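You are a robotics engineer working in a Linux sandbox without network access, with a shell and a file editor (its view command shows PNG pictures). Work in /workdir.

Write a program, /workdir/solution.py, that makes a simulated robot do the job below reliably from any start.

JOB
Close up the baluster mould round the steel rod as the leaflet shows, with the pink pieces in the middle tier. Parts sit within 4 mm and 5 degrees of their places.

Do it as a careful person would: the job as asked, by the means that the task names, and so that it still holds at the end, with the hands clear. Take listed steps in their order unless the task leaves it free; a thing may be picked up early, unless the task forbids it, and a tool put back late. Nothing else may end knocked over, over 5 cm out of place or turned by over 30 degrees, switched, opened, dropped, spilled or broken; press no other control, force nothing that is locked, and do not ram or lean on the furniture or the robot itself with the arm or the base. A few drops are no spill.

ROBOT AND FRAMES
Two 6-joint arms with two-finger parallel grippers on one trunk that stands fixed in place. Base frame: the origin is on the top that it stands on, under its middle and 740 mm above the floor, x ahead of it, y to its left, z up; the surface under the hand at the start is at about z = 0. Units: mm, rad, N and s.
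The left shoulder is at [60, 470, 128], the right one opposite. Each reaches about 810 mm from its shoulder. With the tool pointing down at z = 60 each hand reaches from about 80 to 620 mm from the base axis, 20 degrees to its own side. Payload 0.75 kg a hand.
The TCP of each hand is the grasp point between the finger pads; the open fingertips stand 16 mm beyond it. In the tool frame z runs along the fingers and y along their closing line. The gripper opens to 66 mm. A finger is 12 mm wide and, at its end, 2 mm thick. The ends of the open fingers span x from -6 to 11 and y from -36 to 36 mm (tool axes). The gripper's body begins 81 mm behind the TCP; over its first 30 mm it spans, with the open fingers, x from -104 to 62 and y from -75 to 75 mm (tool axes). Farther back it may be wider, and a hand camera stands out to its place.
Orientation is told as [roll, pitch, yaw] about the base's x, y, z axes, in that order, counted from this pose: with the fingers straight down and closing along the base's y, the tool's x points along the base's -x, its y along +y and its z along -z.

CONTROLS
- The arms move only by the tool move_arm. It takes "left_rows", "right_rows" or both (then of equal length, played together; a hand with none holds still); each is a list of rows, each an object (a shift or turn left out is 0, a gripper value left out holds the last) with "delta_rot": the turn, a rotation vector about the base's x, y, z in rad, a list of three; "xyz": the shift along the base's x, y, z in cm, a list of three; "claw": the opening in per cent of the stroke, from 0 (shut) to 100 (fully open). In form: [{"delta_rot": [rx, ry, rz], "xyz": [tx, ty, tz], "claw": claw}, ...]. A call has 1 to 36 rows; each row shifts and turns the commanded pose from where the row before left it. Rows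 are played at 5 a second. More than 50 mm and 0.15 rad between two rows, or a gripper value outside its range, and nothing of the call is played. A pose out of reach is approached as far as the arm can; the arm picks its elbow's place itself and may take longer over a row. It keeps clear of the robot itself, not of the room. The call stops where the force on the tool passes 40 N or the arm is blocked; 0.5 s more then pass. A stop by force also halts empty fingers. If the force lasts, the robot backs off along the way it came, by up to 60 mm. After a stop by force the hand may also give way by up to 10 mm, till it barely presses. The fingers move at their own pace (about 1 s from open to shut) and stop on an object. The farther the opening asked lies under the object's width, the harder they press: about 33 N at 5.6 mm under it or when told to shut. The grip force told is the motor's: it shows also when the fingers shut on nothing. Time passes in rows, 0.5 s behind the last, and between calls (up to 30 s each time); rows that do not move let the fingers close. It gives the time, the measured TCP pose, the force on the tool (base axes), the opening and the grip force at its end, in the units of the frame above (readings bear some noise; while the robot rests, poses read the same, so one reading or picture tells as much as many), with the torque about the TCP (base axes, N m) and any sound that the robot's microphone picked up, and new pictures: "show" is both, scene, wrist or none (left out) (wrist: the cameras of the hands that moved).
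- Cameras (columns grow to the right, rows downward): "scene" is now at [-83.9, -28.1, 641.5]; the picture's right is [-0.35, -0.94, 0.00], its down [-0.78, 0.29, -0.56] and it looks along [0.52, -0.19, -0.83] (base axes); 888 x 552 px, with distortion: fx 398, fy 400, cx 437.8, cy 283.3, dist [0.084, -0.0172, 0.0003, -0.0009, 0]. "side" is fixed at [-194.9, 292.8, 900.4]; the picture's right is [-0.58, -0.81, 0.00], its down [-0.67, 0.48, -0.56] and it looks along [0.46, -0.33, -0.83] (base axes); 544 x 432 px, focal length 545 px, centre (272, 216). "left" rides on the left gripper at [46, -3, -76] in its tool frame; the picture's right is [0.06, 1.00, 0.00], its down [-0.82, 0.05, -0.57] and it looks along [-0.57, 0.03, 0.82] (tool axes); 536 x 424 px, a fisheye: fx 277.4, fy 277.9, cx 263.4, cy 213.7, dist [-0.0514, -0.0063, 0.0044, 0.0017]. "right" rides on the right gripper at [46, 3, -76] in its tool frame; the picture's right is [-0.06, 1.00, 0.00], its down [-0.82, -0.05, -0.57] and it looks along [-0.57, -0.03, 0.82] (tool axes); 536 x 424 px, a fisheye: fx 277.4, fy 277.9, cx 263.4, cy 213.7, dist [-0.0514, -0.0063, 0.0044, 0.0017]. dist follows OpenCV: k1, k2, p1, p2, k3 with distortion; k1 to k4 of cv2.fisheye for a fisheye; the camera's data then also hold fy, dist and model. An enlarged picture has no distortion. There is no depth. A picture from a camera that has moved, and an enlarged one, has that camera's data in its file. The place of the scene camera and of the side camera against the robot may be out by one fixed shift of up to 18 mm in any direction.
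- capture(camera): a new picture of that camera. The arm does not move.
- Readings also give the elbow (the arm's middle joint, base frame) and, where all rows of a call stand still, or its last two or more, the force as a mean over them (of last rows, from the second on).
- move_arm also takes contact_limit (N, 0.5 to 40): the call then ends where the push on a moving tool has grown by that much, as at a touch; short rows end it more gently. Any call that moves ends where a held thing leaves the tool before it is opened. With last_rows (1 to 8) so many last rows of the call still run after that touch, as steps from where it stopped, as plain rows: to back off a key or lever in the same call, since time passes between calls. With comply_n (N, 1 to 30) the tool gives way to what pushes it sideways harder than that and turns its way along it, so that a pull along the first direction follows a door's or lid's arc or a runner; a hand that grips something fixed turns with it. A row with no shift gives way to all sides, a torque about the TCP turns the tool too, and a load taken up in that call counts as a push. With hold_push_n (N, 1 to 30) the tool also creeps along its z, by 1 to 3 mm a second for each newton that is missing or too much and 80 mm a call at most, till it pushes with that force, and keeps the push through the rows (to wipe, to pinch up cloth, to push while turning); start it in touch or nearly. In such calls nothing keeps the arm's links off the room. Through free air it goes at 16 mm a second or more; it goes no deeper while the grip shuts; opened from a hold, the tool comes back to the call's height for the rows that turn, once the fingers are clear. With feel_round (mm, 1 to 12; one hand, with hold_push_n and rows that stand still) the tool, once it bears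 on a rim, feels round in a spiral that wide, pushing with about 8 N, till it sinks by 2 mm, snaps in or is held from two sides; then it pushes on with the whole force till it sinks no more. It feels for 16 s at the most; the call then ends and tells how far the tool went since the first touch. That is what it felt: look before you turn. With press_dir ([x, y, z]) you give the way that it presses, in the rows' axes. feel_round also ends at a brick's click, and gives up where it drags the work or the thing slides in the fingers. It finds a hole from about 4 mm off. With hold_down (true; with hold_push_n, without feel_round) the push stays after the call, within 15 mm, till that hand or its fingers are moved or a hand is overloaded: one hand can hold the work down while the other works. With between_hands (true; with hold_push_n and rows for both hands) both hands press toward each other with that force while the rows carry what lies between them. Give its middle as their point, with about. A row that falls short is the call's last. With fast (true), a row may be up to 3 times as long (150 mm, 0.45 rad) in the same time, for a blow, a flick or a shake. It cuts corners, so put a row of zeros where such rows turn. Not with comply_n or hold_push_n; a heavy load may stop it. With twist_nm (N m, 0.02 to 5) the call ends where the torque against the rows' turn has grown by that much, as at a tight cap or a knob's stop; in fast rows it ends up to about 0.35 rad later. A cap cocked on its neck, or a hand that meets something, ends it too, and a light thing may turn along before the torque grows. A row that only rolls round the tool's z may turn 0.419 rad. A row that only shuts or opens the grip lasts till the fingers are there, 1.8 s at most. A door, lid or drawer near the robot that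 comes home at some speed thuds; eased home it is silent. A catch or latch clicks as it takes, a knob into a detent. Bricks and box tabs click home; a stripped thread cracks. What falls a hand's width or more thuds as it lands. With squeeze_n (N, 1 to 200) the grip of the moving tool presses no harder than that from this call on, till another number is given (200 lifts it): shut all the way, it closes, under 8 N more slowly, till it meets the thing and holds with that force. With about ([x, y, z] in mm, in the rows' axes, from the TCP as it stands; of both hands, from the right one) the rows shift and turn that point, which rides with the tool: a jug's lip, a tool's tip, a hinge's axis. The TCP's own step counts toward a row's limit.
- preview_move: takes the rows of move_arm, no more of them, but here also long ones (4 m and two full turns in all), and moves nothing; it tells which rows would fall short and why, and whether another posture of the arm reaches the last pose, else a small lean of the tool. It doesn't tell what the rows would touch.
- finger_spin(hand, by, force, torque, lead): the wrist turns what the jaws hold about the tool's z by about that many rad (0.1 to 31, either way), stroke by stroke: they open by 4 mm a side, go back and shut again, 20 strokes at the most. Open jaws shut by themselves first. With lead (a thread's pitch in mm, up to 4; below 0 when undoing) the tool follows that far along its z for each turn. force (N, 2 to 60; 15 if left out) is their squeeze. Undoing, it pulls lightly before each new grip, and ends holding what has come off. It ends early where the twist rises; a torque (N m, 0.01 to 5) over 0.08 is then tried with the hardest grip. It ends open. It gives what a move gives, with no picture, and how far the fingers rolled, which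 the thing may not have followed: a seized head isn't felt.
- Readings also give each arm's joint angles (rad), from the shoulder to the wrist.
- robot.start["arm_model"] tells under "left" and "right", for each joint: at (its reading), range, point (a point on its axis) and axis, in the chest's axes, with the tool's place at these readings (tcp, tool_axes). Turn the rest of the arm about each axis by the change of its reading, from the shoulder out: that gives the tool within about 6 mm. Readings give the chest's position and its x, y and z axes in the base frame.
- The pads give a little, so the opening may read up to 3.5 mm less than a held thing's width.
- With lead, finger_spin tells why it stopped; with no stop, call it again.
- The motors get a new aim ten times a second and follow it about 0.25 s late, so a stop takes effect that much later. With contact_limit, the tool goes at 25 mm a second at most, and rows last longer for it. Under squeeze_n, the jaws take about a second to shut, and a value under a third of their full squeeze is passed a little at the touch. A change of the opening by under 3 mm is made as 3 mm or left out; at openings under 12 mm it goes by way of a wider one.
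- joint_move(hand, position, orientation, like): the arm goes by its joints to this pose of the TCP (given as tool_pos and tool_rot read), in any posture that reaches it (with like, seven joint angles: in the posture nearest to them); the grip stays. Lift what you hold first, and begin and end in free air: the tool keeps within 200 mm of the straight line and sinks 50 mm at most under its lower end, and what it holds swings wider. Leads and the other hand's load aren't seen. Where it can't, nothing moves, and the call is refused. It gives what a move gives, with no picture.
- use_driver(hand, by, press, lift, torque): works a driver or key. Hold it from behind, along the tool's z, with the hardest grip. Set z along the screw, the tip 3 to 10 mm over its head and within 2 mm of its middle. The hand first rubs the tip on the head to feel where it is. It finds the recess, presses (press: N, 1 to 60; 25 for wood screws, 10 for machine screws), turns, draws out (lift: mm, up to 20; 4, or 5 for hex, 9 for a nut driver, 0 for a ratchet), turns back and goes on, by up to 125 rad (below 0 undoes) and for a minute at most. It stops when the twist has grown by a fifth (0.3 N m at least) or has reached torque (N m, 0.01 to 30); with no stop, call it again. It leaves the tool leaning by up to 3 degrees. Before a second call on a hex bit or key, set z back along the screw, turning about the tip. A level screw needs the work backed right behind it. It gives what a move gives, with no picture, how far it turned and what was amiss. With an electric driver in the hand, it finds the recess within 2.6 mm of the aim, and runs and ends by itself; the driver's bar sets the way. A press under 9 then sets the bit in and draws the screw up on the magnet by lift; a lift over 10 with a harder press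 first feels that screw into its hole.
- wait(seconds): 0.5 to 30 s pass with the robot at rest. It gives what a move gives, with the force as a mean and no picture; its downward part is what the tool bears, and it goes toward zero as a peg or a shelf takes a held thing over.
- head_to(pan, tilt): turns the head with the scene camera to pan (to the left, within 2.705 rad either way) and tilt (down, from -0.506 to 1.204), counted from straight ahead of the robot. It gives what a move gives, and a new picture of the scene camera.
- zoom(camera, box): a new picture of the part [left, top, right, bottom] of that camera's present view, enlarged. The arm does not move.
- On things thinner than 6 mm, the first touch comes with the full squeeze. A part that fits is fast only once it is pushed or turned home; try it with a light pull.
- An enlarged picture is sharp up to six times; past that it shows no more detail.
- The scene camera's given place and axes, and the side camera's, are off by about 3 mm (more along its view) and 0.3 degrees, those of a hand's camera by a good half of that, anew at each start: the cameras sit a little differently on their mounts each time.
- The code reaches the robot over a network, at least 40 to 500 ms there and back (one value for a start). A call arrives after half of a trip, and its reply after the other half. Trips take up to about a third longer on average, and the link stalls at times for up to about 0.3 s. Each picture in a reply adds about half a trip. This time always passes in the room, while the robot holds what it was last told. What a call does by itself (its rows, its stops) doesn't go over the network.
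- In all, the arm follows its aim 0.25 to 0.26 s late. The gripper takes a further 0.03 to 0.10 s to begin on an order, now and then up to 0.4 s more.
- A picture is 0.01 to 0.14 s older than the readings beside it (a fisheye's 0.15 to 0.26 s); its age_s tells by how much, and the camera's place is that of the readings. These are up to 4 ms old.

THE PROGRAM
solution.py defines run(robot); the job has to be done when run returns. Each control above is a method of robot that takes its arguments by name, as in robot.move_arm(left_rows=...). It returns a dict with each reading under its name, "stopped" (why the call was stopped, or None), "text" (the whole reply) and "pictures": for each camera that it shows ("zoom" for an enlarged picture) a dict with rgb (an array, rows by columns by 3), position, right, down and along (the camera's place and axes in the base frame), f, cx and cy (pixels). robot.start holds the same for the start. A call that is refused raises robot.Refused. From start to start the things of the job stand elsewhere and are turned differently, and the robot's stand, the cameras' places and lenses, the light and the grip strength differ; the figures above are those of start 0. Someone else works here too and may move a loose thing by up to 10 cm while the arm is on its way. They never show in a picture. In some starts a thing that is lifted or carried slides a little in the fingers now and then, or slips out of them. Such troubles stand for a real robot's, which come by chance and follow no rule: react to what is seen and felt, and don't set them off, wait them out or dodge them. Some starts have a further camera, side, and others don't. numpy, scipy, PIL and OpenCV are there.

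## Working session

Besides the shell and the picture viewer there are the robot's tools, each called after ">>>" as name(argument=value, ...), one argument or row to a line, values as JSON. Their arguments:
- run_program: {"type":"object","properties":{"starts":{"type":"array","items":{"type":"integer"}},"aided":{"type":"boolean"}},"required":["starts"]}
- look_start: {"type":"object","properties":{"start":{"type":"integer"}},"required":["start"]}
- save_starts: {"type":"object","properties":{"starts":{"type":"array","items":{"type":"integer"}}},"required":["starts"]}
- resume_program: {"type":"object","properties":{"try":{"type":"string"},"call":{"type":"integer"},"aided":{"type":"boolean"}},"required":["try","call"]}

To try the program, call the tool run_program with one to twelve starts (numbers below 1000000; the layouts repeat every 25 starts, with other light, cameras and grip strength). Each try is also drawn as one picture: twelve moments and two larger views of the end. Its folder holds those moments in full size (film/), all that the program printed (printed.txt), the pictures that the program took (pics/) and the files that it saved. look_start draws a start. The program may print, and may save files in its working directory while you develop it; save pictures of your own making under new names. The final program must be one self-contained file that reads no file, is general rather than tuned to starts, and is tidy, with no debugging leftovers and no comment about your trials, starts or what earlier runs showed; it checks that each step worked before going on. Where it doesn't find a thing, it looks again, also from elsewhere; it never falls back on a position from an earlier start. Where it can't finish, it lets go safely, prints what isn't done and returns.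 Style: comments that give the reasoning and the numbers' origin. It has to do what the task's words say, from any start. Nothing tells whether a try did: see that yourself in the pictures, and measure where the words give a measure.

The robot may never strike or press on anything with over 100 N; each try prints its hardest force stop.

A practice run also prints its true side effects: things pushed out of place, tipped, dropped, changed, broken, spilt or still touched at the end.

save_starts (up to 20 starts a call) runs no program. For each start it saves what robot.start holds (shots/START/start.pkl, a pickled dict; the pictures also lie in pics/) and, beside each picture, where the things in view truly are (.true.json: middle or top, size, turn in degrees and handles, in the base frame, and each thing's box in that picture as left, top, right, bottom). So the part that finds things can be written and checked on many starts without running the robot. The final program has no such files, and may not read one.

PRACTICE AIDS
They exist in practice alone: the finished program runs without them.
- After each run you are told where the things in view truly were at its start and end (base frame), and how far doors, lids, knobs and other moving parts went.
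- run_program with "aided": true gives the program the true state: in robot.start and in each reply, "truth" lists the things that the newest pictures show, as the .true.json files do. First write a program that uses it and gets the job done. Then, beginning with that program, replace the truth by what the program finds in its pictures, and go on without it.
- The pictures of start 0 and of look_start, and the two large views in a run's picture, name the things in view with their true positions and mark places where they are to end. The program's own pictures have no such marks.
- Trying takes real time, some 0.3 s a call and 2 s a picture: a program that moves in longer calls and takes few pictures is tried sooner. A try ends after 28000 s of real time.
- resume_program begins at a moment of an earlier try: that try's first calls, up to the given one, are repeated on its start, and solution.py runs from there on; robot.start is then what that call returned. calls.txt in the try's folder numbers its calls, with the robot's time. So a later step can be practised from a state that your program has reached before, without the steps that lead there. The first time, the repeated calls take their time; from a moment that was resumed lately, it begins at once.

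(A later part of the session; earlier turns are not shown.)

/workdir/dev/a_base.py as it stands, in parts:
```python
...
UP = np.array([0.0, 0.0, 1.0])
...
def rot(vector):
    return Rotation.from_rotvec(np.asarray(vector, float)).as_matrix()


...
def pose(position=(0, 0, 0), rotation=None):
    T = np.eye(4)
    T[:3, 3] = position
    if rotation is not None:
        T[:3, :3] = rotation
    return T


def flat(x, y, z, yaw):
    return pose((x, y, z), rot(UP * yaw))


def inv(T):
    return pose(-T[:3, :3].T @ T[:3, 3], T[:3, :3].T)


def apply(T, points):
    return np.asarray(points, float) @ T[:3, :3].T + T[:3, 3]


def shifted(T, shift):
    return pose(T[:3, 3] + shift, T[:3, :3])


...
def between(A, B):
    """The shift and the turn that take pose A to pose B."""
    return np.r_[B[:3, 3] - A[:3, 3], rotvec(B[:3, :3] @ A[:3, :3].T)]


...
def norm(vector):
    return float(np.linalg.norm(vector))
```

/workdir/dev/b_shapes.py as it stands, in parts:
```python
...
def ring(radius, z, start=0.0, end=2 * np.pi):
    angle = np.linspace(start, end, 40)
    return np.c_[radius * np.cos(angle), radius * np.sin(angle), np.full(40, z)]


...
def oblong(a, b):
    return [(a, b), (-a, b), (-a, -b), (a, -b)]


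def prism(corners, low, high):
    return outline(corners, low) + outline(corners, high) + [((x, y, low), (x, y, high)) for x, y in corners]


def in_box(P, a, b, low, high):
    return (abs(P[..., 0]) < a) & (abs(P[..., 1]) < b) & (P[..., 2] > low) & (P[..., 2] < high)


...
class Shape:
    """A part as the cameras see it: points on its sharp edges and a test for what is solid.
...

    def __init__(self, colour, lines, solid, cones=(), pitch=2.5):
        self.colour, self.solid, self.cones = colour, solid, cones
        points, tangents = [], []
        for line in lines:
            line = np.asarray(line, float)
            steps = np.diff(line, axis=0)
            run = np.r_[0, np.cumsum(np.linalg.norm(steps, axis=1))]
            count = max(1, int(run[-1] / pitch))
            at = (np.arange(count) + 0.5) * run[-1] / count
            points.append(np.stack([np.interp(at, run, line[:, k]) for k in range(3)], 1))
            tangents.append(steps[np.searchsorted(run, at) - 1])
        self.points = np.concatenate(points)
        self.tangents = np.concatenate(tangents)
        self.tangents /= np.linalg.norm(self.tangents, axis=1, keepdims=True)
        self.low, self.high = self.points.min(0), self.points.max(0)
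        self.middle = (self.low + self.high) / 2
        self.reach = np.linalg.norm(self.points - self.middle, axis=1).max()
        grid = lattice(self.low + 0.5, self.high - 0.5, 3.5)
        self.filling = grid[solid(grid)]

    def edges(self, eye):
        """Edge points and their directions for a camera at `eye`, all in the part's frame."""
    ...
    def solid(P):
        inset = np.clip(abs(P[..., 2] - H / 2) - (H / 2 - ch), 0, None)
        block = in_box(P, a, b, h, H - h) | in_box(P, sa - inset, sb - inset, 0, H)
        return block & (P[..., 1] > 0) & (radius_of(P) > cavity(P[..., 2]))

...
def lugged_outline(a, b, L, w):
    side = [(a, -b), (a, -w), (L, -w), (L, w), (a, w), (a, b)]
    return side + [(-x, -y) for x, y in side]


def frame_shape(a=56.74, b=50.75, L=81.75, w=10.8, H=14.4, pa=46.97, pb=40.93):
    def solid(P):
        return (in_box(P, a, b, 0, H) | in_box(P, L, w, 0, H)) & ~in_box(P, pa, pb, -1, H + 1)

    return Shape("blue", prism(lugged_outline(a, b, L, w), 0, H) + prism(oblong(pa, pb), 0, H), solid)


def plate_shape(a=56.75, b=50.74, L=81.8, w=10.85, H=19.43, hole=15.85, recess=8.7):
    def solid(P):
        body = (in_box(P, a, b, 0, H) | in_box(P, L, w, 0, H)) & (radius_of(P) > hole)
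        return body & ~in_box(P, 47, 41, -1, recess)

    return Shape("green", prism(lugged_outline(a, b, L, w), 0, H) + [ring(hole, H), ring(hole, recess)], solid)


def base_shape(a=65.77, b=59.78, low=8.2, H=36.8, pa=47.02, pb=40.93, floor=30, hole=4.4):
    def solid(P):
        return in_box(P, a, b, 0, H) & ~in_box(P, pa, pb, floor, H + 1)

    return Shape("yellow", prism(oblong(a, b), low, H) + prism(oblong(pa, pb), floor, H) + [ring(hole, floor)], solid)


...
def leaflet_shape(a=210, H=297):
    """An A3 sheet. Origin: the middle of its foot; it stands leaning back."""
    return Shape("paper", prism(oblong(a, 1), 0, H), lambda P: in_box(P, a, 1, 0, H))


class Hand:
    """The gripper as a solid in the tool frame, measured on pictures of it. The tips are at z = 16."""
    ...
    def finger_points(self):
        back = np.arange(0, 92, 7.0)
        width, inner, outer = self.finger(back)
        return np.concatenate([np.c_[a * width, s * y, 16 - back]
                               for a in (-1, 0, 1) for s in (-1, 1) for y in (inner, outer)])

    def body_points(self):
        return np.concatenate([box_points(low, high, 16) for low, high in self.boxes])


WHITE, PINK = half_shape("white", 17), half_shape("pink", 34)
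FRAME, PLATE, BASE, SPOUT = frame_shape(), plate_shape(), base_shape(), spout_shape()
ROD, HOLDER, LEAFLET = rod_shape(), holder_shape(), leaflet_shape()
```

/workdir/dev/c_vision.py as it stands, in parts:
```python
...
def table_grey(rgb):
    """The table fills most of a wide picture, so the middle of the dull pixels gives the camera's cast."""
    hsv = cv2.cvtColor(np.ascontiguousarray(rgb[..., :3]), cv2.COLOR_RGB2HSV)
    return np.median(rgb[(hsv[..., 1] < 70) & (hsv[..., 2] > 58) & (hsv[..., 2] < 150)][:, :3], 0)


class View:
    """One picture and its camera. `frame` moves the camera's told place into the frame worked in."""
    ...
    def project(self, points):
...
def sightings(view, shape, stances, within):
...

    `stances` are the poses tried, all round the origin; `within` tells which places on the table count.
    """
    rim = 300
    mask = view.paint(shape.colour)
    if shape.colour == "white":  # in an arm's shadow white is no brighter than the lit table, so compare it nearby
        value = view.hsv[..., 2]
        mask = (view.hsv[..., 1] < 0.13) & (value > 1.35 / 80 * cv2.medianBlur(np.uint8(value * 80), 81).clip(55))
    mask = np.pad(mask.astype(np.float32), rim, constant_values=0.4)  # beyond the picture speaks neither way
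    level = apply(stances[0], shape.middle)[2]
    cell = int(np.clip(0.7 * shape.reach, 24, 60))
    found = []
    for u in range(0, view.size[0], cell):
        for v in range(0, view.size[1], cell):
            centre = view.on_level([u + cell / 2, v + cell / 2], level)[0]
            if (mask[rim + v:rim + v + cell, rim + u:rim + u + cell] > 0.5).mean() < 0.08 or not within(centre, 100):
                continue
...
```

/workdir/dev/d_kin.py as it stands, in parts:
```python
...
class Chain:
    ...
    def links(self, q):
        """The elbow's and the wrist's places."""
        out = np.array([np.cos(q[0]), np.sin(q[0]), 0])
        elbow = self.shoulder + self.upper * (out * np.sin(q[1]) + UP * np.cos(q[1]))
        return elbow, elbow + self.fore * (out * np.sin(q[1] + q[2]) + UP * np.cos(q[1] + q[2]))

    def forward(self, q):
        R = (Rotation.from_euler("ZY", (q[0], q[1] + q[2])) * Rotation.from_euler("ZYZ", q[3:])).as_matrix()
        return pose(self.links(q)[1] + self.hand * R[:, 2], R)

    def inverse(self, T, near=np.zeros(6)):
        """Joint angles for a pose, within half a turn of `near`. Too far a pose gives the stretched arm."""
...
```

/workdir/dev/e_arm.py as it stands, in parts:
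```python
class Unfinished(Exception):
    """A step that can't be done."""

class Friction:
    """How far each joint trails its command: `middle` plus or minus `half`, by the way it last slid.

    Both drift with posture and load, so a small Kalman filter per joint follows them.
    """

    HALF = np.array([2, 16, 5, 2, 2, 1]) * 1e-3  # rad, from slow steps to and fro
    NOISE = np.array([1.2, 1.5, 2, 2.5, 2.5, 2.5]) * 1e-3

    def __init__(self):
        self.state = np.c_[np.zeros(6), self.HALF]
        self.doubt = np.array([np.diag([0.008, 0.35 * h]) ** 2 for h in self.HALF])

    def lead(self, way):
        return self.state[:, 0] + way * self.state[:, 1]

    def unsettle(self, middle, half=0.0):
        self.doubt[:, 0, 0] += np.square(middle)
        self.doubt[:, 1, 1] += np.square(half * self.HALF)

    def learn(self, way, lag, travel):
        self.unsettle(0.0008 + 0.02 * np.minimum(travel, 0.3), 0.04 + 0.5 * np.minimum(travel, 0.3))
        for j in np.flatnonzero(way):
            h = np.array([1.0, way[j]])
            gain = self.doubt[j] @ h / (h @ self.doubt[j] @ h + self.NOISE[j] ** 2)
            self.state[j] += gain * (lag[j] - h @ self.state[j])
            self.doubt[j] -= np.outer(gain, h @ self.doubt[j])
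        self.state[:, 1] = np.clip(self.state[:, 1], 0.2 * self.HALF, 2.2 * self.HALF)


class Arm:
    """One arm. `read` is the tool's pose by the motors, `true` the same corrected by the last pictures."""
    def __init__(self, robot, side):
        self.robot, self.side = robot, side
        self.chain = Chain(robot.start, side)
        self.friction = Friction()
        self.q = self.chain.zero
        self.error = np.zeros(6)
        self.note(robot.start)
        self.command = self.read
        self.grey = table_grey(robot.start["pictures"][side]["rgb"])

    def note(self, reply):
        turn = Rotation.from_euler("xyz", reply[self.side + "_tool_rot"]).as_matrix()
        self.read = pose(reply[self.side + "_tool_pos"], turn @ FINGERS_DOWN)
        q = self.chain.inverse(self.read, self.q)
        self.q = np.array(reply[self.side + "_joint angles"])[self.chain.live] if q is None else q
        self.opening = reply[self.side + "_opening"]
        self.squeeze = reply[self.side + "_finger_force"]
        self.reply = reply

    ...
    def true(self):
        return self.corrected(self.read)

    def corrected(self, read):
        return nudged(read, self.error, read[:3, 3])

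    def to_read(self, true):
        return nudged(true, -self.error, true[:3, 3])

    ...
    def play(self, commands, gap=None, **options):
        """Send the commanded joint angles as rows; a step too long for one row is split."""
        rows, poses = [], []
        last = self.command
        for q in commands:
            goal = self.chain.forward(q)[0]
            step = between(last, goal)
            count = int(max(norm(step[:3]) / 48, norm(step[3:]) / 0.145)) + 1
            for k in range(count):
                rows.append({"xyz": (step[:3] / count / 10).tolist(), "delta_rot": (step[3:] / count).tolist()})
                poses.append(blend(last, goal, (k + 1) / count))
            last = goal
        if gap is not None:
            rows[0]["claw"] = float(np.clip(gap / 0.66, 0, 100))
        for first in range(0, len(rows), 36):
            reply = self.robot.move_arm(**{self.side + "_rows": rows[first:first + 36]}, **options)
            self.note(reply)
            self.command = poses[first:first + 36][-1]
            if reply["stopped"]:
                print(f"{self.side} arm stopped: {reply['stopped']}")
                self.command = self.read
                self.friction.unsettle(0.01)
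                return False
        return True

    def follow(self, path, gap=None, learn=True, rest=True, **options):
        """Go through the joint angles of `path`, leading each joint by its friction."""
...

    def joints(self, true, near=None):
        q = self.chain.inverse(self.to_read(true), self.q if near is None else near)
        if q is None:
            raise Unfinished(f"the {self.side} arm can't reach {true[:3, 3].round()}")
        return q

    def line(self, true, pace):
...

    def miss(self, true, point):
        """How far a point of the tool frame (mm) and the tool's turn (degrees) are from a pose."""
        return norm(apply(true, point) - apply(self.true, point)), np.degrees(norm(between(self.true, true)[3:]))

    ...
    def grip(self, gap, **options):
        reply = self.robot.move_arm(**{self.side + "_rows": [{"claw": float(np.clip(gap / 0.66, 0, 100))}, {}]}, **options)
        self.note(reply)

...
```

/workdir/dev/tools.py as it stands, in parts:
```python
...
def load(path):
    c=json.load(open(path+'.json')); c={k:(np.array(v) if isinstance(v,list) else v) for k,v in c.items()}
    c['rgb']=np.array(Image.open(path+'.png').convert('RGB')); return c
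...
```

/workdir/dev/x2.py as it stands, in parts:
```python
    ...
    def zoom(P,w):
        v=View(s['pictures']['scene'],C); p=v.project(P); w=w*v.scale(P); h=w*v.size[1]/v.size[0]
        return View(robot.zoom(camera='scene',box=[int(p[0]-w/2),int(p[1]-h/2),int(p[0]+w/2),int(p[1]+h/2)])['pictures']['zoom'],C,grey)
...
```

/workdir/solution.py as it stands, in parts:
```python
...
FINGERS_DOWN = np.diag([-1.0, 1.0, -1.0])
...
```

```bash
cd /workdir; python3 - <<'E'
p='/workdir/dev/c_vision.py'; s=open(p).read()
s=s.replace('''    mask = np.pad(mask.astype''','''    if shape.colour == "paper":  # fill in the drawings
        mask = cv2.morphologyEx(mask.astype(np.uint8), cv2.MORPH_CLOSE, np.ones((1, 45)))
    mask = np.pad(mask.astype''')
s=s.rstrip()+'''


class Head:
    """The scene camera. `frame` takes out the error of its told place, once the base has been seen."""

    def __init__(self, robot):
        self.robot, self.frame = robot, np.eye(4)
        self.picture = robot.start["pictures"]["scene"]
        self.home = self.angles = tuple(robot.start["head pan, tilt"])
        self.grey = table_grey(self.picture["rgb"])

    @property
    def last(self):
        return View(self.picture, self.frame, self.grey)

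    def wide(self):
        self.picture = self.robot.capture(camera="scene")["pictures"]["scene"]
        return self.last

    def turn(self, pan, tilt):
        self.picture = self.robot.head_to(pan=float(pan), tilt=float(tilt))["pictures"]["scene"]
        self.angles = (pan, tilt)

    def close(self, shape, T):
        """An enlarged picture round a part: six times, which is still sharp, or as much as holds the part."""
        view = self.last
        pixels = view.project(apply(T, shape.points))
        low, high = pixels.min(0) - 14, pixels.max(0) + 14
        size = np.round(view.size * np.clip(((high - low) / view.size).max(), 1 / 6, 1))
        corner = np.round(np.clip((low + high - size) / 2, 0, view.size - size))
        reply = self.robot.zoom(camera="scene", box=[int(v) for v in np.r_[corner, corner + size]])
        return View(reply["pictures"]["zoom"], self.frame, self.grey)


'''
open(p,'w').write(s)

p='/workdir/dev/e_arm.py'; s=open(p).read()
s=s.replace('''class Friction:''','''class Setback(Exception):
    """Something went wrong that a fresh look and another try may mend."""


class Dropped(Setback):
    """The part has left the fingers."""


class Friction:''',1)
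s=s.replace("        self.q = self.chain.zero\n","        self.q = np.zeros(6)\n        self.held = None  # the pose of the part in the fingers, in the tool frame\n")
s=s.replace('''        q = self.chain.inverse(self.read, self.q)
        self.q = np.array(reply[self.side + "_joint angles"])[self.chain.live] if q is None else q
''','''        self.q = self.chain.inverse(self.read, self.q)
''')
s=s.replace("goal = self.chain.forward(q)[0]","goal = self.chain.forward(q)")
s=s.replace('''        q = self.chain.inverse(self.to_read(true), self.q if near is None else near)
        if q is None:
            raise Unfinished(f"the {self.side} arm can't reach {true[:3, 3].round()}")
        return q
''','''        return self.chain.inverse(self.to_read(true), near)
''').replace("def joints(self, true, near=None):","def joints(self, true, near=np.zeros(6)):")
s=s.replace('''                self.friction.unsettle(0.01)
                return False
''','''                self.friction.unsettle(0.02)
            if self.held is not None and self.opening < 2:
                raise Dropped("the part left the fingers")
            if reply["stopped"]:
                return False
''')
s=s.replace('''    def miss(self''','''    def sweep(self, postures, gap=None):
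        """Go by the joints through `postures`: 28 mm or 0.13 rad a row, with a pause that keeps each corner."""
        path = [self.q]
        for q in postures:
            step = between(self.chain.forward(path[-1]), self.chain.forward(q))
            count = int(max(norm(step[:3]) / 28, abs(q - path[-1]).max() / 0.13, abs(q - path[-1])[0] / 0.07)) + 1
            path += list(np.linspace(path[-1], q, count + 1)[1:]) + [q]
        return self.follow(path[1:], gap)

    def miss(self''')
open(p,'w').write(s)
E
cat > dev/f_plan.py <<'E'
# ----------------------------------------------------------------------------- planning
class Part:
    def __init__(self, name, shape, T):
        self.name, self.shape, self.T = name, shape, T

    @property
    def middle(self):
        return apply(self.T, self.shape.middle)


def bodies(parts):
    return [(part.shape, part.T) for part in parts]


class Room:
    """What an arm must keep off: the table, the robot's own stands and a box round each part."""

    # The camera's pole with its foot, and each arm's foot plate and turret, measured on pictures.
    STANDS = [((-50, -50, 0), (50, 50, 70)), ((-60, -25, 0), (25, 25, 700))] + [
        ((60 - r, y - r, 0), (60 + r, y + r, top)) for y in (-470, 470) for r, top in ((100, 20), (65, 170))]

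    def __init__(self, parts):
        boxes = [(np.eye(4), low, high) for low, high in self.STANDS]
        boxes += [(part.T, low, high) for part in parts for low, high in part.shape.boxes]
        self.frames = np.array([inv(T @ pose(np.add(low, high) / 2)) for T, low, high in boxes])
        self.halves = np.array([np.subtract(high, low) / 2 for _, low, high in boxes])

    def gaps(self, points):
        """Each point's distance from the nearest box; below zero inside one."""
        local = points @ self.frames[:, :3, :3].transpose(0, 2, 1) + self.frames[:, None, :3, 3]
        beyond = abs(local) - self.halves[:, None]
        return (np.linalg.norm(beyond.clip(0), axis=-1) + beyond.max(-1).clip(None, 0)).min(0)

    def clearance(self, arm, q, points):
        """The least room round the forearm (40 mm thick each way) and these points of the tool frame."""
        placed = apply(arm.corrected(arm.chain.forward(q)), points)
        forearm = np.linspace(*arm.chain.links(q), 12)
        return min(self.gaps(placed).min(), placed[:, 2].min(), self.gaps(forearm).min() - 40)


BODY = Hand(0).body_points()


def hand_points(opening):
    return np.r_[Hand(opening).finger_points(), BODY]


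def route(arm, goal, room, points, margin=28.0):
    """Postures that lead to `goal` as low as keeps `margin` of room: the readings may be 20 mm out on the way."""
    def least(a, b):
        count = int(abs(b - a).max() / 0.04) + 2
        return min(room.clearance(arm, q, points) for q in np.linspace(a, b, count))

    def raised(q, level, tuck):
        T = arm.chain.forward(q)
        inward = -np.array([np.cos(q[0]), np.sin(q[0]), 0])
        return arm.chain.inverse(shifted(T, UP * max(level - T[2, 3], 0) + inward * tuck), q)

    ends = (arm.q, goal)
    own = [min(margin, room.clearance(arm, q, points) - 2) for q in ends]
    lowest = min(arm.chain.forward(q)[2, 3] for q in ends)
    options = [(level, tuck) for level in np.arange(lowest, 400, 25) for tuck in (0, 50, 110, 180)]
    best = (-np.inf, None)
    for level, tuck in sorted(options, key=lambda option: option[0] + 0.6 * option[1]):
        vias = [raised(q, level, tuck) for q in ends]
        if any(arm.chain.slack(via) < min(0, arm.chain.slack(q) - 0.01) for q, via in zip(ends, vias)):
            continue
        spare = least(*vias) - margin
        if spare > best[0]:
            spare = min([spare] + [least(q, via) - need for q, via, need in zip(ends, vias, own)])
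        if spare >= 0:
            return vias + [goal]
        if spare > best[0] + 1:
            best = (spare, vias + [goal])
    if best[0] < -0.6 * margin:
        raise Setback(f"the {arm.side} arm finds no clear way")
    return best[1]


def leaning(tips, lean, camera_up, roll=0.0):
    """A grasp that closes along y with the fingertips at `tips`, the hand leaning toward +x by `lean` degrees."""
    R = rot([-np.radians(roll), 0, 0]) @ rot([0, np.radians(lean), 0]) @ FINGERS_DOWN
    if (lean >= 0) != camera_up:
        R = R @ rot(UP * np.pi)
    return pose(np.array(tips) - 16 * R[:, 2], R)


def turns(count):
    return [flat(0, 0, 0, 2 * np.pi * k / count) for k in range(count)]


class Handling:
    """How a kind of part is taken and put.

    grasps: (tool pose in the part's frame, cost). gap: the opening on the way in. width: what the opening reads
    in a good grip. alike: turns that leave the part looking the same. lift: how far it goes straight up when
    picked. steps: where it halts on the way to its seat, the last just above the rim that takes it.
    """

    def __init__(self, grasps, gap, width, alike, lift, steps):
        self.grasps, self.gap, self.width, self.alike, self.lift = grasps, gap, width, alike, lift
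        self.steps = [pose(step) for step in steps]


def half_handling(wall, roll):
    """A half is taken by the wall behind its cavity, since all its other faces are covered or 100 mm apart.

    The hand leans along the half, which takes the inner finger away from the rod. The tips go 12 mm down, 4 mm
    past the spigot.
    """
    grasps = [(leaning((-side * lean / 12, wall, 38), side * lean, up, roll), abs(lean - 33) / 20 + 0.8 * (not up))
              for side in (1, -1) for lean in (12, 20, 27, 33, 38, 43) for up in (True, False)]
    return Handling(grasps, 36, (16.5, 25), turns(1), 45, [(0, 48, 40), (0, 8, 18), (0, 0, 10)])


def lug_handling(height, steps):
    """A frame or the plate is taken across a lug; the tips stay 4 mm above the table."""
    grasps = [(leaning((69, 0, 4), lean, up), abs(lean - 25) / 30 + 0.2 * (not up))
              for lean in (0, 8, 16, 24, 32, 40) for up in (True, False)]
    return Handling(grasps, 42, (17, 23), turns(2), 40, steps)


HANDLING = {
    WHITE: half_handling(33, 7),
    PINK: half_handling(34.5, 0),
    FRAME: lug_handling(15, [(0, 0, 22), (0, 0, 11)]),
    PLATE: lug_handling(20, [(0, 0, 22), (0, 0, 11)]),
    SPOUT: Handling([(leaning((-lean / 8, 0, 20), lean, up), abs(lean - 25) / 30 + 0.5 * (not up))
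                     for lean in (10, 20, 30, 40) for up in (True, False)],
                    66, (45, 53), turns(12), 40, [(0, 0, 48), (0, 0, 24), (0, 0, 13)]),
    ROD: Handling([(leaning((-3, 0, height), lean, False), abs(lean - 40) / 20 + (height - 70) / 30)
                   for lean in (30, 35, 40, 45, 50) for height in (70, 80, 90)],
                  34, (3.5, 9), turns(12), 62, [(0, 0, 68), (0, 0, 38), (0, 0, 27)]),
}
STANDOFF = 75  # mm back along the fingers, where the hand first looks at a part


class Plan:
    """Which arm takes which part how: `start` and `seat` are the part's poses as the grasp counts them."""

    def __init__(self, cost, arm, part, grasp, start, seat, steps):
        self.cost, self.arm, self.part, self.grasp = cost, arm, part, grasp
        self.start, self.seat, self.steps = start, seat, steps


def strain(arm, poses):
    """The cost of holding the hand at these poses, which follow one another, and the first posture."""
    postures = [arm.joints(poses[0])]
    for T in poses[1:]:
        postures.append(arm.joints(T, postures[-1]))
    slack = min(map(arm.chain.slack, postures))
    return (np.inf if slack < 0.06 else 6 * max(0.3 - slack, 0)), postures


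def crowding(room, arm, q, opening, target=None):
    """The cost of having little room round the fingers and the hand's body."""
    hand = arm.corrected(arm.chain.forward(q))
    fingers = room.gaps(apply(hand, Hand(opening).finger_points())).min()
    body = room.clearance(arm, q, BODY)
    if target is not None:
        body = min(body, Room([target]).gaps(apply(hand, BODY)).min())
    if fingers < 0.5 or body < 6:
        return np.inf
    return max(9 - fingers, 0) / 4 + max(22 - body, 0) / 8


def plans(arms, parts, seat, steps, things):
    """Every way to bring one of these like parts to the seat, cheapest first."""
    way = HANDLING[parts[0].shape]
    found = []
    for arm in arms:
        for grasp, grasp_cost in way.grasps:
            puts = []
            for turn in way.alike:
                hand = seat @ turn @ grasp
                poses = [hand @ pose((0, 0, -50))] + [seat @ step @ turn @ grasp for step in [np.eye(4)] + steps[::-1]]
                cost, postures = strain(arm, poses)
                if cost < np.inf:
                    cost += crowding(Room(things), arm, postures[1], np.mean(way.width) + 4)
                    puts.append((cost + 0.5 * abs(postures[1][3]), seat @ turn, postures[-1]))
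            for part in parts if puts else ():
                room = Room([thing for thing in things if thing is not part])
                for turn in way.alike:
                    hand = part.T @ turn @ grasp
                    cost, postures = strain(arm, [hand @ pose((0, 0, -STANDOFF)), hand, shifted(hand, UP * way.lift)])
                    if cost < np.inf:
                        cost += crowding(room, arm, postures[1], way.gap, part) + 0.3 * abs(postures[1][3])
                        cost += max(25 - room.clearance(arm, postures[0], hand_points(way.gap)), 0) / 5
                        more, end = min(((c + 0.25 * abs(q - postures[1]).max(), T) for c, T, q in puts), key=first)
                        found.append(Plan(grasp_cost + cost + more, arm, part, grasp, part.T @ turn, end, steps))
    return sorted((plan for plan in found if plan.cost < np.inf), key=lambda plan: plan.cost)


E
python3 - <<'E'
p='/workdir/dev/a_base.py'; s=open(p).read()
s=s.rstrip()+'''


def first(pair):
    return pair[0]


'''
open(p,'w').write(s)
p='/workdir/dev/b_shapes.py'; s=open(p).read()
s=s.replace("def __init__(self, colour, lines, solid, cones=(), pitch=2.5):","def __init__(self, colour, lines, solid, cones=(), pitch=2.5, boxes=None):")
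s=s.replace("        self.filling = grid[solid(grid)]\n","        self.filling = grid[solid(grid)]\n        self.boxes = boxes or [(self.low, self.high)]\n")
s=s.replace('''def frame_shape(''','''def lugged_boxes(a, b, L, w, H):
    return [((-a, -b, 0), (a, b, H)), ((-L, -w, 0), (L, w, H))]


def frame_shape(''')
s=s.replace('''    return Shape("blue", prism(lugged_outline(a, b, L, w), 0, H) + prism(oblong(pa, pb), 0, H), solid)''','''    lines = prism(lugged_outline(a, b, L, w), 0, H) + prism(oblong(pa, pb), 0, H)
    return Shape("blue", lines, solid, boxes=lugged_boxes(a, b, L, w, H))''')
s=s.replace('''    return Shape("green", prism(lugged_outline(a, b, L, w), 0, H) + [ring(hole, H), ring(hole, recess)], solid)''','''    lines = prism(lugged_outline(a, b, L, w), 0, H) + [ring(hole, H), ring(hole, recess)]
    return Shape("green", lines, solid, boxes=lugged_boxes(a, b, L, w, H))''')
s=s.replace('''lambda P: in_box(P, a, 1, 0, H))''','''lambda P: in_box(P, a, 1, 0, H), boxes=[((-a, -1, 0), (a, 80, H))])''')
s=s.replace('''    return Shape("yellow", prism(oblong(a, b), low, H) + prism(oblong(pa, pb), floor, H) + [ring(hole, floor)], solid)''','''    lines = prism(oblong(a, b), low, H) + prism(oblong(pa, pb), floor, H) + [ring(hole, floor)]
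    return Shape("yellow", lines, solid, boxes=[((-a, -b, 0), (a, b, H)), ((-a - 20, -b - 20, 0), (a + 20, b + 20, low))])''')
open(p,'w').write(s)
E
cat > dev/layouts.py <<'E'
import pickle
BASEXY={0:(270,-100),1:(320,-100),2:(320,-100),3:(320,-100),4:(320,0),5:(320,0),6:(320,-100),7:(320,-100),8:(320,50),9:(320,-100),10:(270,-50),11:(320,0),12:(320,50)}
class FakeRobot:
    def __init__(s,n): s.start=pickle.load(open(f'/workdir/shots/{n}/start.pkl','rb'))
def layout(n):
    parts=[]
    for x in json.load(open(f'/workdir/shots/{n}/pics/000_scene.true.json'))['things']:
        S={'white':WHITE,'pink':PINK,'blue':FRAME,'green':PLATE,'pouring':SPOUT,'steel':ROD,'rod':HOLDER,'leaflet':LEAFLET}.get(x['name'].split()[0])
        if S is None: continue
        T=flat(*x['centre'][:2],x['foot_top_z'][0],np.radians(x['yaw']))
        if S in(WHITE,PINK): T=T@pose((0,-22,0))
        if S is LEAFLET: T=T@pose((0,-96,0),rot([-.47,0,0]))
        parts.append(Part(x['name'],S,T))
    parts.append(Part('base',BASE,flat(*BASEXY[n],0,-np.pi/2)))
    return parts
E
cat > /tmp/a.py <<'E'
exec(open('/workdir/dev/tools.py').read()); exec(open('/workdir/dev/layouts.py').read())
def desc(p):
    G=p.grasp; lean=np.degrees(np.arccos(-G[2,2])); up=G[2,0]>0
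    return f"{p.arm.side[0]}{lean:.0f}{'u' if up else 'd'}:{p.cost:.1f}"
for n in range(13):
    things=layout(n); r=FakeRobot(n); arms=[Arm(r,'left'),Arm(r,'right')]; B=things[-1].T; loose=list(things); out=[]; t0=time.time()
    for S,z,yaw in [(ROD,6,0),(WHITE,30,0),(WHITE,30,np.pi),(FRAME,72,0),(PINK,80,0),(PINK,80,np.pi),(FRAME,122,0),(WHITE,130,0),(WHITE,130,np.pi),(PLATE,172,0),(SPOUT,182,0)]:
        seat=B@flat(0,0,z,yaw); steps=HANDLING[S].steps
        if S in(FRAME,PLATE): steps=[pose((0,0,226-z))]+steps
        c=[p for p in loose if p.shape is S]
        P=plans(arms,c,seat,steps,things)
        if not P: out.append('NONE'); p=c[0]
        else: out.append(desc(P[0])); p=P[0].part
        p.T=seat; loose.remove(p)
    print(n,round(time.time()-t0),' '.join(out))
E
python3 /tmp/a.py
```

```text
0 3 l40d:1.3 l34d:3.7 l39u:2.7 r24u:0.8 l38u:7.8 r43u:3.0 r0d:1.4 r14d:2.8 l34u:1.5 r16d:1.0 r20u:0.7
1 2 l40d:1.2 r39u:2.8 l39u:2.5 r24u:0.8 l43u:3.0 l20d:4.6 r16d:1.0 r21d:2.4 l34u:0.8 r24u:0.6 r20u:0.7
2 2 l40d:1.3 l39u:3.6 l39u:2.5 r24u:0.7 l43u:2.9 r38u:3.1 r24u:0.9 r28d:1.8 r21d:5.8 r24u:0.5 r20u:0.7
3 2 l40d:1.2 l39u:3.2 l43u:2.4 r24u:0.7 l38u:4.2 l43u:2.7 r8d:1.2 r28d:1.8 r28u:1.7 r24u:0.5 r20u:0.6
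4 2 l40d:1.5 r39u:2.3 l39u:2.6 r24u:0.7 l43u:3.1 l43d:3.5 r24u:0.8 l28u:1.7 l34u:1.0 r24u:0.6 r30u:0.9
5 3 l40d:1.5 l43d:3.3 l39u:2.6 r24u:0.5 l20u:4.8 l38u:3.2 r24u:0.7 l34u:1.1 l34u:0.9 r24u:0.7 r20u:0.8
6 2 l40d:1.2 r43u:3.0 l39u:2.5 r24u:0.8 l43u:3.0 r43u:3.0 r16u:0.8 r21d:2.4 l34u:1.0 r24d:1.1 r20u:0.8
7 2 l40d:1.3 r34u:2.6 l39u:2.4 r16u:0.9 r43u:2.8 l43d:3.5 r8d:1.2 NONE l34u:0.9 r16d:0.8 r20u:0.8
8 2 l40d:1.5 l39u:2.9 l39u:2.8 r16u:0.8 l43u:2.8 l43u:2.7 r24u:0.8 l34u:1.0 l14u:3.3 r16u:0.6 r30u:1.2
9 2 l40d:1.2 r39d:3.4 l39u:2.4 r24u:0.8 r43d:3.4 l38u:2.7 r24u:1.3 r28d:1.9 l34u:1.0 r24u:0.6 r20u:0.7
10 3 l40d:1.4 r39u:2.4 l39u:2.8 l24u:0.8 r43d:3.9 l43d:3.5 r16u:0.8 l34d:1.8 l34u:1.4 r24u:0.6 r20u:0.8
11 2 l40d:1.5 l43d:3.3 l39u:2.6 r16u:0.8 l20d:4.9 l38u:3.3 r24u:0.8 l28u:1.6 l34u:0.9 r24u:0.6 r20u:0.6
12 2 l40d:1.5 r43u:2.8 l39u:2.7 r24u:0.7 l43d:4.1 l38u:4.1 r24u:0.8 l34u:0.9 l34u:1.0 r24u:0.5 r30u:1.0
```

```bash
cd /workdir; python3 - <<'E'
p='/workdir/dev/b_shapes.py'; s=open(p).read()
s=s.replace('''        return np.concatenate([np.c_[a * width, s * y, 16 - back]
                               for a in (-1, 0, 1) for s in (-1, 1) for y in (inner, outer)])''','''        rib = 5.5 + 0.1 * back  # the outer side is only a rib
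        return np.concatenate([np.c_[a * x, s * y, 16 - back]
                               for a in (-1, 0, 1) for s in (-1, 1) for x, y in ((width, inner), (rib, outer))])''')
open(p,'w').write(s)
p='/workdir/dev/f_plan.py'; s=open(p).read()
s=s.replace('''    picked. steps: where it halts on the way to its seat, the last just above the rim that takes it.
    """

    def __init__(self, grasps, gap, width, alike, lift, steps):
        self.grasps, self.gap, self.width, self.alike, self.lift = grasps, gap, width, alike, lift
        self.steps = [pose(step) for step in steps]
''','''    picked. steps: where it halts on the way to its seat, the last just above the rim that takes it.
    """

    def __init__(self, grasps, gap, width, alike, lift, steps):
        self.grasps, self.gap, self.width, self.alike, self.lift = grasps, gap, width, alike, lift
        self.steps = steps
''')
s=s.replace("[(0, 48, 40), (0, 8, 18), (0, 0, 10)]","[(0, 8, 18), (0, 0, 10)]").replace("[(0, 0, 48), (0, 0, 24), (0, 0, 13)]","[(0, 0, 24), (0, 0, 13)]").replace("[(0, 0, 68), (0, 0, 38), (0, 0, 27)]","[(0, 0, 38), (0, 0, 27)]")
s=s.replace("def lug_handling(height, steps):","def lug_handling():").replace("turns(2), 40, steps)","turns(2), 40, [(0, 0, 22), (0, 0, 11)])")
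s=s.replace("lug_handling(15, [(0, 0, 22), (0, 0, 11)])","lug_handling()").replace("lug_handling(20, [(0, 0, 22), (0, 0, 11)])","lug_handling()")
s=s.replace("return max(9 - fingers, 0) / 4 + max(22 - body, 0) / 8","return max(5 - fingers, 0) / 2.5 + max(10 - fingers, 0) / 20 + max(20 - body, 0) / 8")
a=s.index("def plans(")
s=s[:a]+'''def entries(shape, seat):
    """Where a part may arrive, 30 mm or more clear of the stack, as shifts in its seat's frame."""
    if shape in (WHITE, PINK):  # from behind, since its cavity is open toward the rod
        return [(x, 48, 38) for x in (0, -45, 45)]
    return [(0, 0, 62)] if shape is ROD else [(0, 0, max(228 - seat[2, 3], 44))]  # the rod ends at 196


def ways_to_put(arm, shape, grasp, seat, room):
    """For one grasp: (cost, the seat turned as the grasp counts it, the entry, the posture there)."""
    way = HANDLING[shape]
    for turn in way.alike:
        hand = seat @ turn @ grasp
        for entry in entries(shape, seat):
            halts = [seat @ pose(step) @ turn @ grasp for step in way.steps[::-1] + [entry]]
            cost, postures = strain(arm, [hand @ pose((0, 0, -50)), hand] + halts)
            if cost < np.inf:
                cost += crowding(room, arm, postures[1], np.mean(way.width) + 4) + 0.5 * abs(postures[1][3])
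                yield cost + abs(entry[0]) / 300, seat @ turn, entry, postures[-1]


def ways_to_take(arm, part, grasp, room):
    """For one grasp: (cost, the part's pose turned as the grasp counts it, the posture there)."""
    way = HANDLING[part.shape]
    for turn in way.alike:
        hand = part.T @ turn @ grasp
        cost, postures = strain(arm, [hand @ pose((0, 0, -STANDOFF)), hand, shifted(hand, UP * way.lift)])
        if cost < np.inf:
            cost += crowding(room, arm, postures[1], way.gap, part) + 0.3 * abs(postures[1][3])
            cost += max(25 - room.clearance(arm, postures[0], hand_points(way.gap)), 0) / 5
            yield cost, part.T @ turn, postures[1]


def plans(arms, parts, seat, things):
    """Every way to bring one of these like parts to the seat, cheapest first."""
    shape = parts[0].shape
    whole, rooms = Room(things), [Room([thing for thing in things if thing is not part]) for part in parts]
    found = []
    for arm in arms:
        for grasp, grasp_cost in HANDLING[shape].grasps:
            puts = list(ways_to_put(arm, shape, grasp, seat, whole))
            for part, room in zip(parts, rooms) if puts else ():
                for take_cost, start, q in ways_to_take(arm, part, grasp, room):
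                    costs = [put[0] + 0.25 * abs(put[3] - q).max() for put in puts]
                    _, end, entry, _ = puts[np.argmin(costs)]
                    found.append(Plan(grasp_cost + take_cost + min(costs), arm, part, grasp, start, end, entry))
    return sorted((plan for plan in found if plan.cost < np.inf), key=lambda plan: plan.cost)


'''
s=s.replace("def __init__(self, cost, arm, part, grasp, start, seat, steps):","def __init__(self, cost, arm, part, grasp, start, seat, entry):").replace("self.start, self.seat, self.steps = start, seat, steps","self.start, self.seat, self.entry = start, seat, entry")
open(p,'w').write(s)
E
sed -i 's/P=plans(arms,c,seat,steps,things)/P=plans(arms,c,seat,things)/; /if S in(FRAME,PLATE): steps/d' /tmp/a.py; cp /tmp/a.py dev/t_plan.txt; python3 /tmp/a.py
```

```text
0 3 l40d:1.2 l34d:1.7 l34u:1.4 r24u:0.8 l27u:3.1 r38u:1.8 r0d:1.4 l34u:1.1 l34u:1.5 r16d:1.0 r20u:0.7
1 2 l40d:1.0 l34u:1.4 l34u:0.9 r24u:0.8 l38u:1.6 l33d:2.4 r16d:1.0 l43u:1.8 l34u:0.9 r24u:0.6 r20u:0.7
2 2 l40d:1.3 l34u:1.4 l34u:0.9 r24u:0.7 l38u:1.5 r38u:1.3 r24u:0.9 l43u:1.7 r21d:5.2 r24u:0.5 r20u:0.7
3 2 l40d:1.0 l34u:1.1 l34u:0.9 r24u:0.7 l38u:1.6 l38u:1.3 r8d:1.2 l43u:1.6 l34u:0.9 r24u:0.5 r20u:0.6
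4 3 l40d:1.4 r39u:1.1 l34u:1.0 r24u:0.7 l38u:1.4 l33u:1.4 r24u:0.8 l28u:1.3 l34u:1.0 r24u:0.6 r30u:0.7
5 3 l40d:1.4 l34u:1.6 l34u:1.0 r24u:0.5 l33u:6.4 l38u:1.3 r24u:0.7 l28u:1.3 l34u:1.0 r24u:0.7 r20u:0.8
6 3 l40d:1.1 l34u:1.0 l34u:1.0 r24u:0.8 l38u:1.6 l33u:1.2 r16u:0.8 l39u:2.0 l34u:1.0 r24d:1.1 r20u:0.7
7 3 l40d:1.2 r34u:0.9 l34u:0.9 r16u:0.9 r43u:1.6 l38d:2.0 r8d:1.2 l39d:3.7 l21d:4.4 r16d:0.8 r20u:0.8
8 3 l40d:1.3 l34u:1.4 l34u:1.1 r16u:0.8 l38u:1.4 l38u:1.2 r24u:0.8 l28u:1.2 l34u:1.0 r16u:0.6 r30u:1.0
9 3 l40d:1.0 r34d:1.7 l34u:0.9 r24u:0.8 r38d:1.9 l38u:0.9 r24u:1.3 l43u:1.6 l34u:1.0 r24u:0.6 r20u:0.7
10 3 l40d:1.3 r34u:0.8 l34u:1.1 l24u:0.8 l33u:1.6 l33u:1.4 r16u:0.8 l28u:1.3 l34u:1.3 r24u:0.6 r20u:0.7
11 3 l40d:1.4 l34u:1.5 l34u:1.0 r16u:0.8 l33d:3.8 l38u:1.2 r24u:0.8 l28u:1.3 l34u:1.0 r24u:0.6 r20u:0.6
12 2 l40d:1.4 r39u:1.7 l34u:1.1 r24u:0.7 l38d:2.7 l33u:1.6 r24u:0.8 l34u:0.9 l34u:1.0 r24u:0.5 r30u:0.8
```

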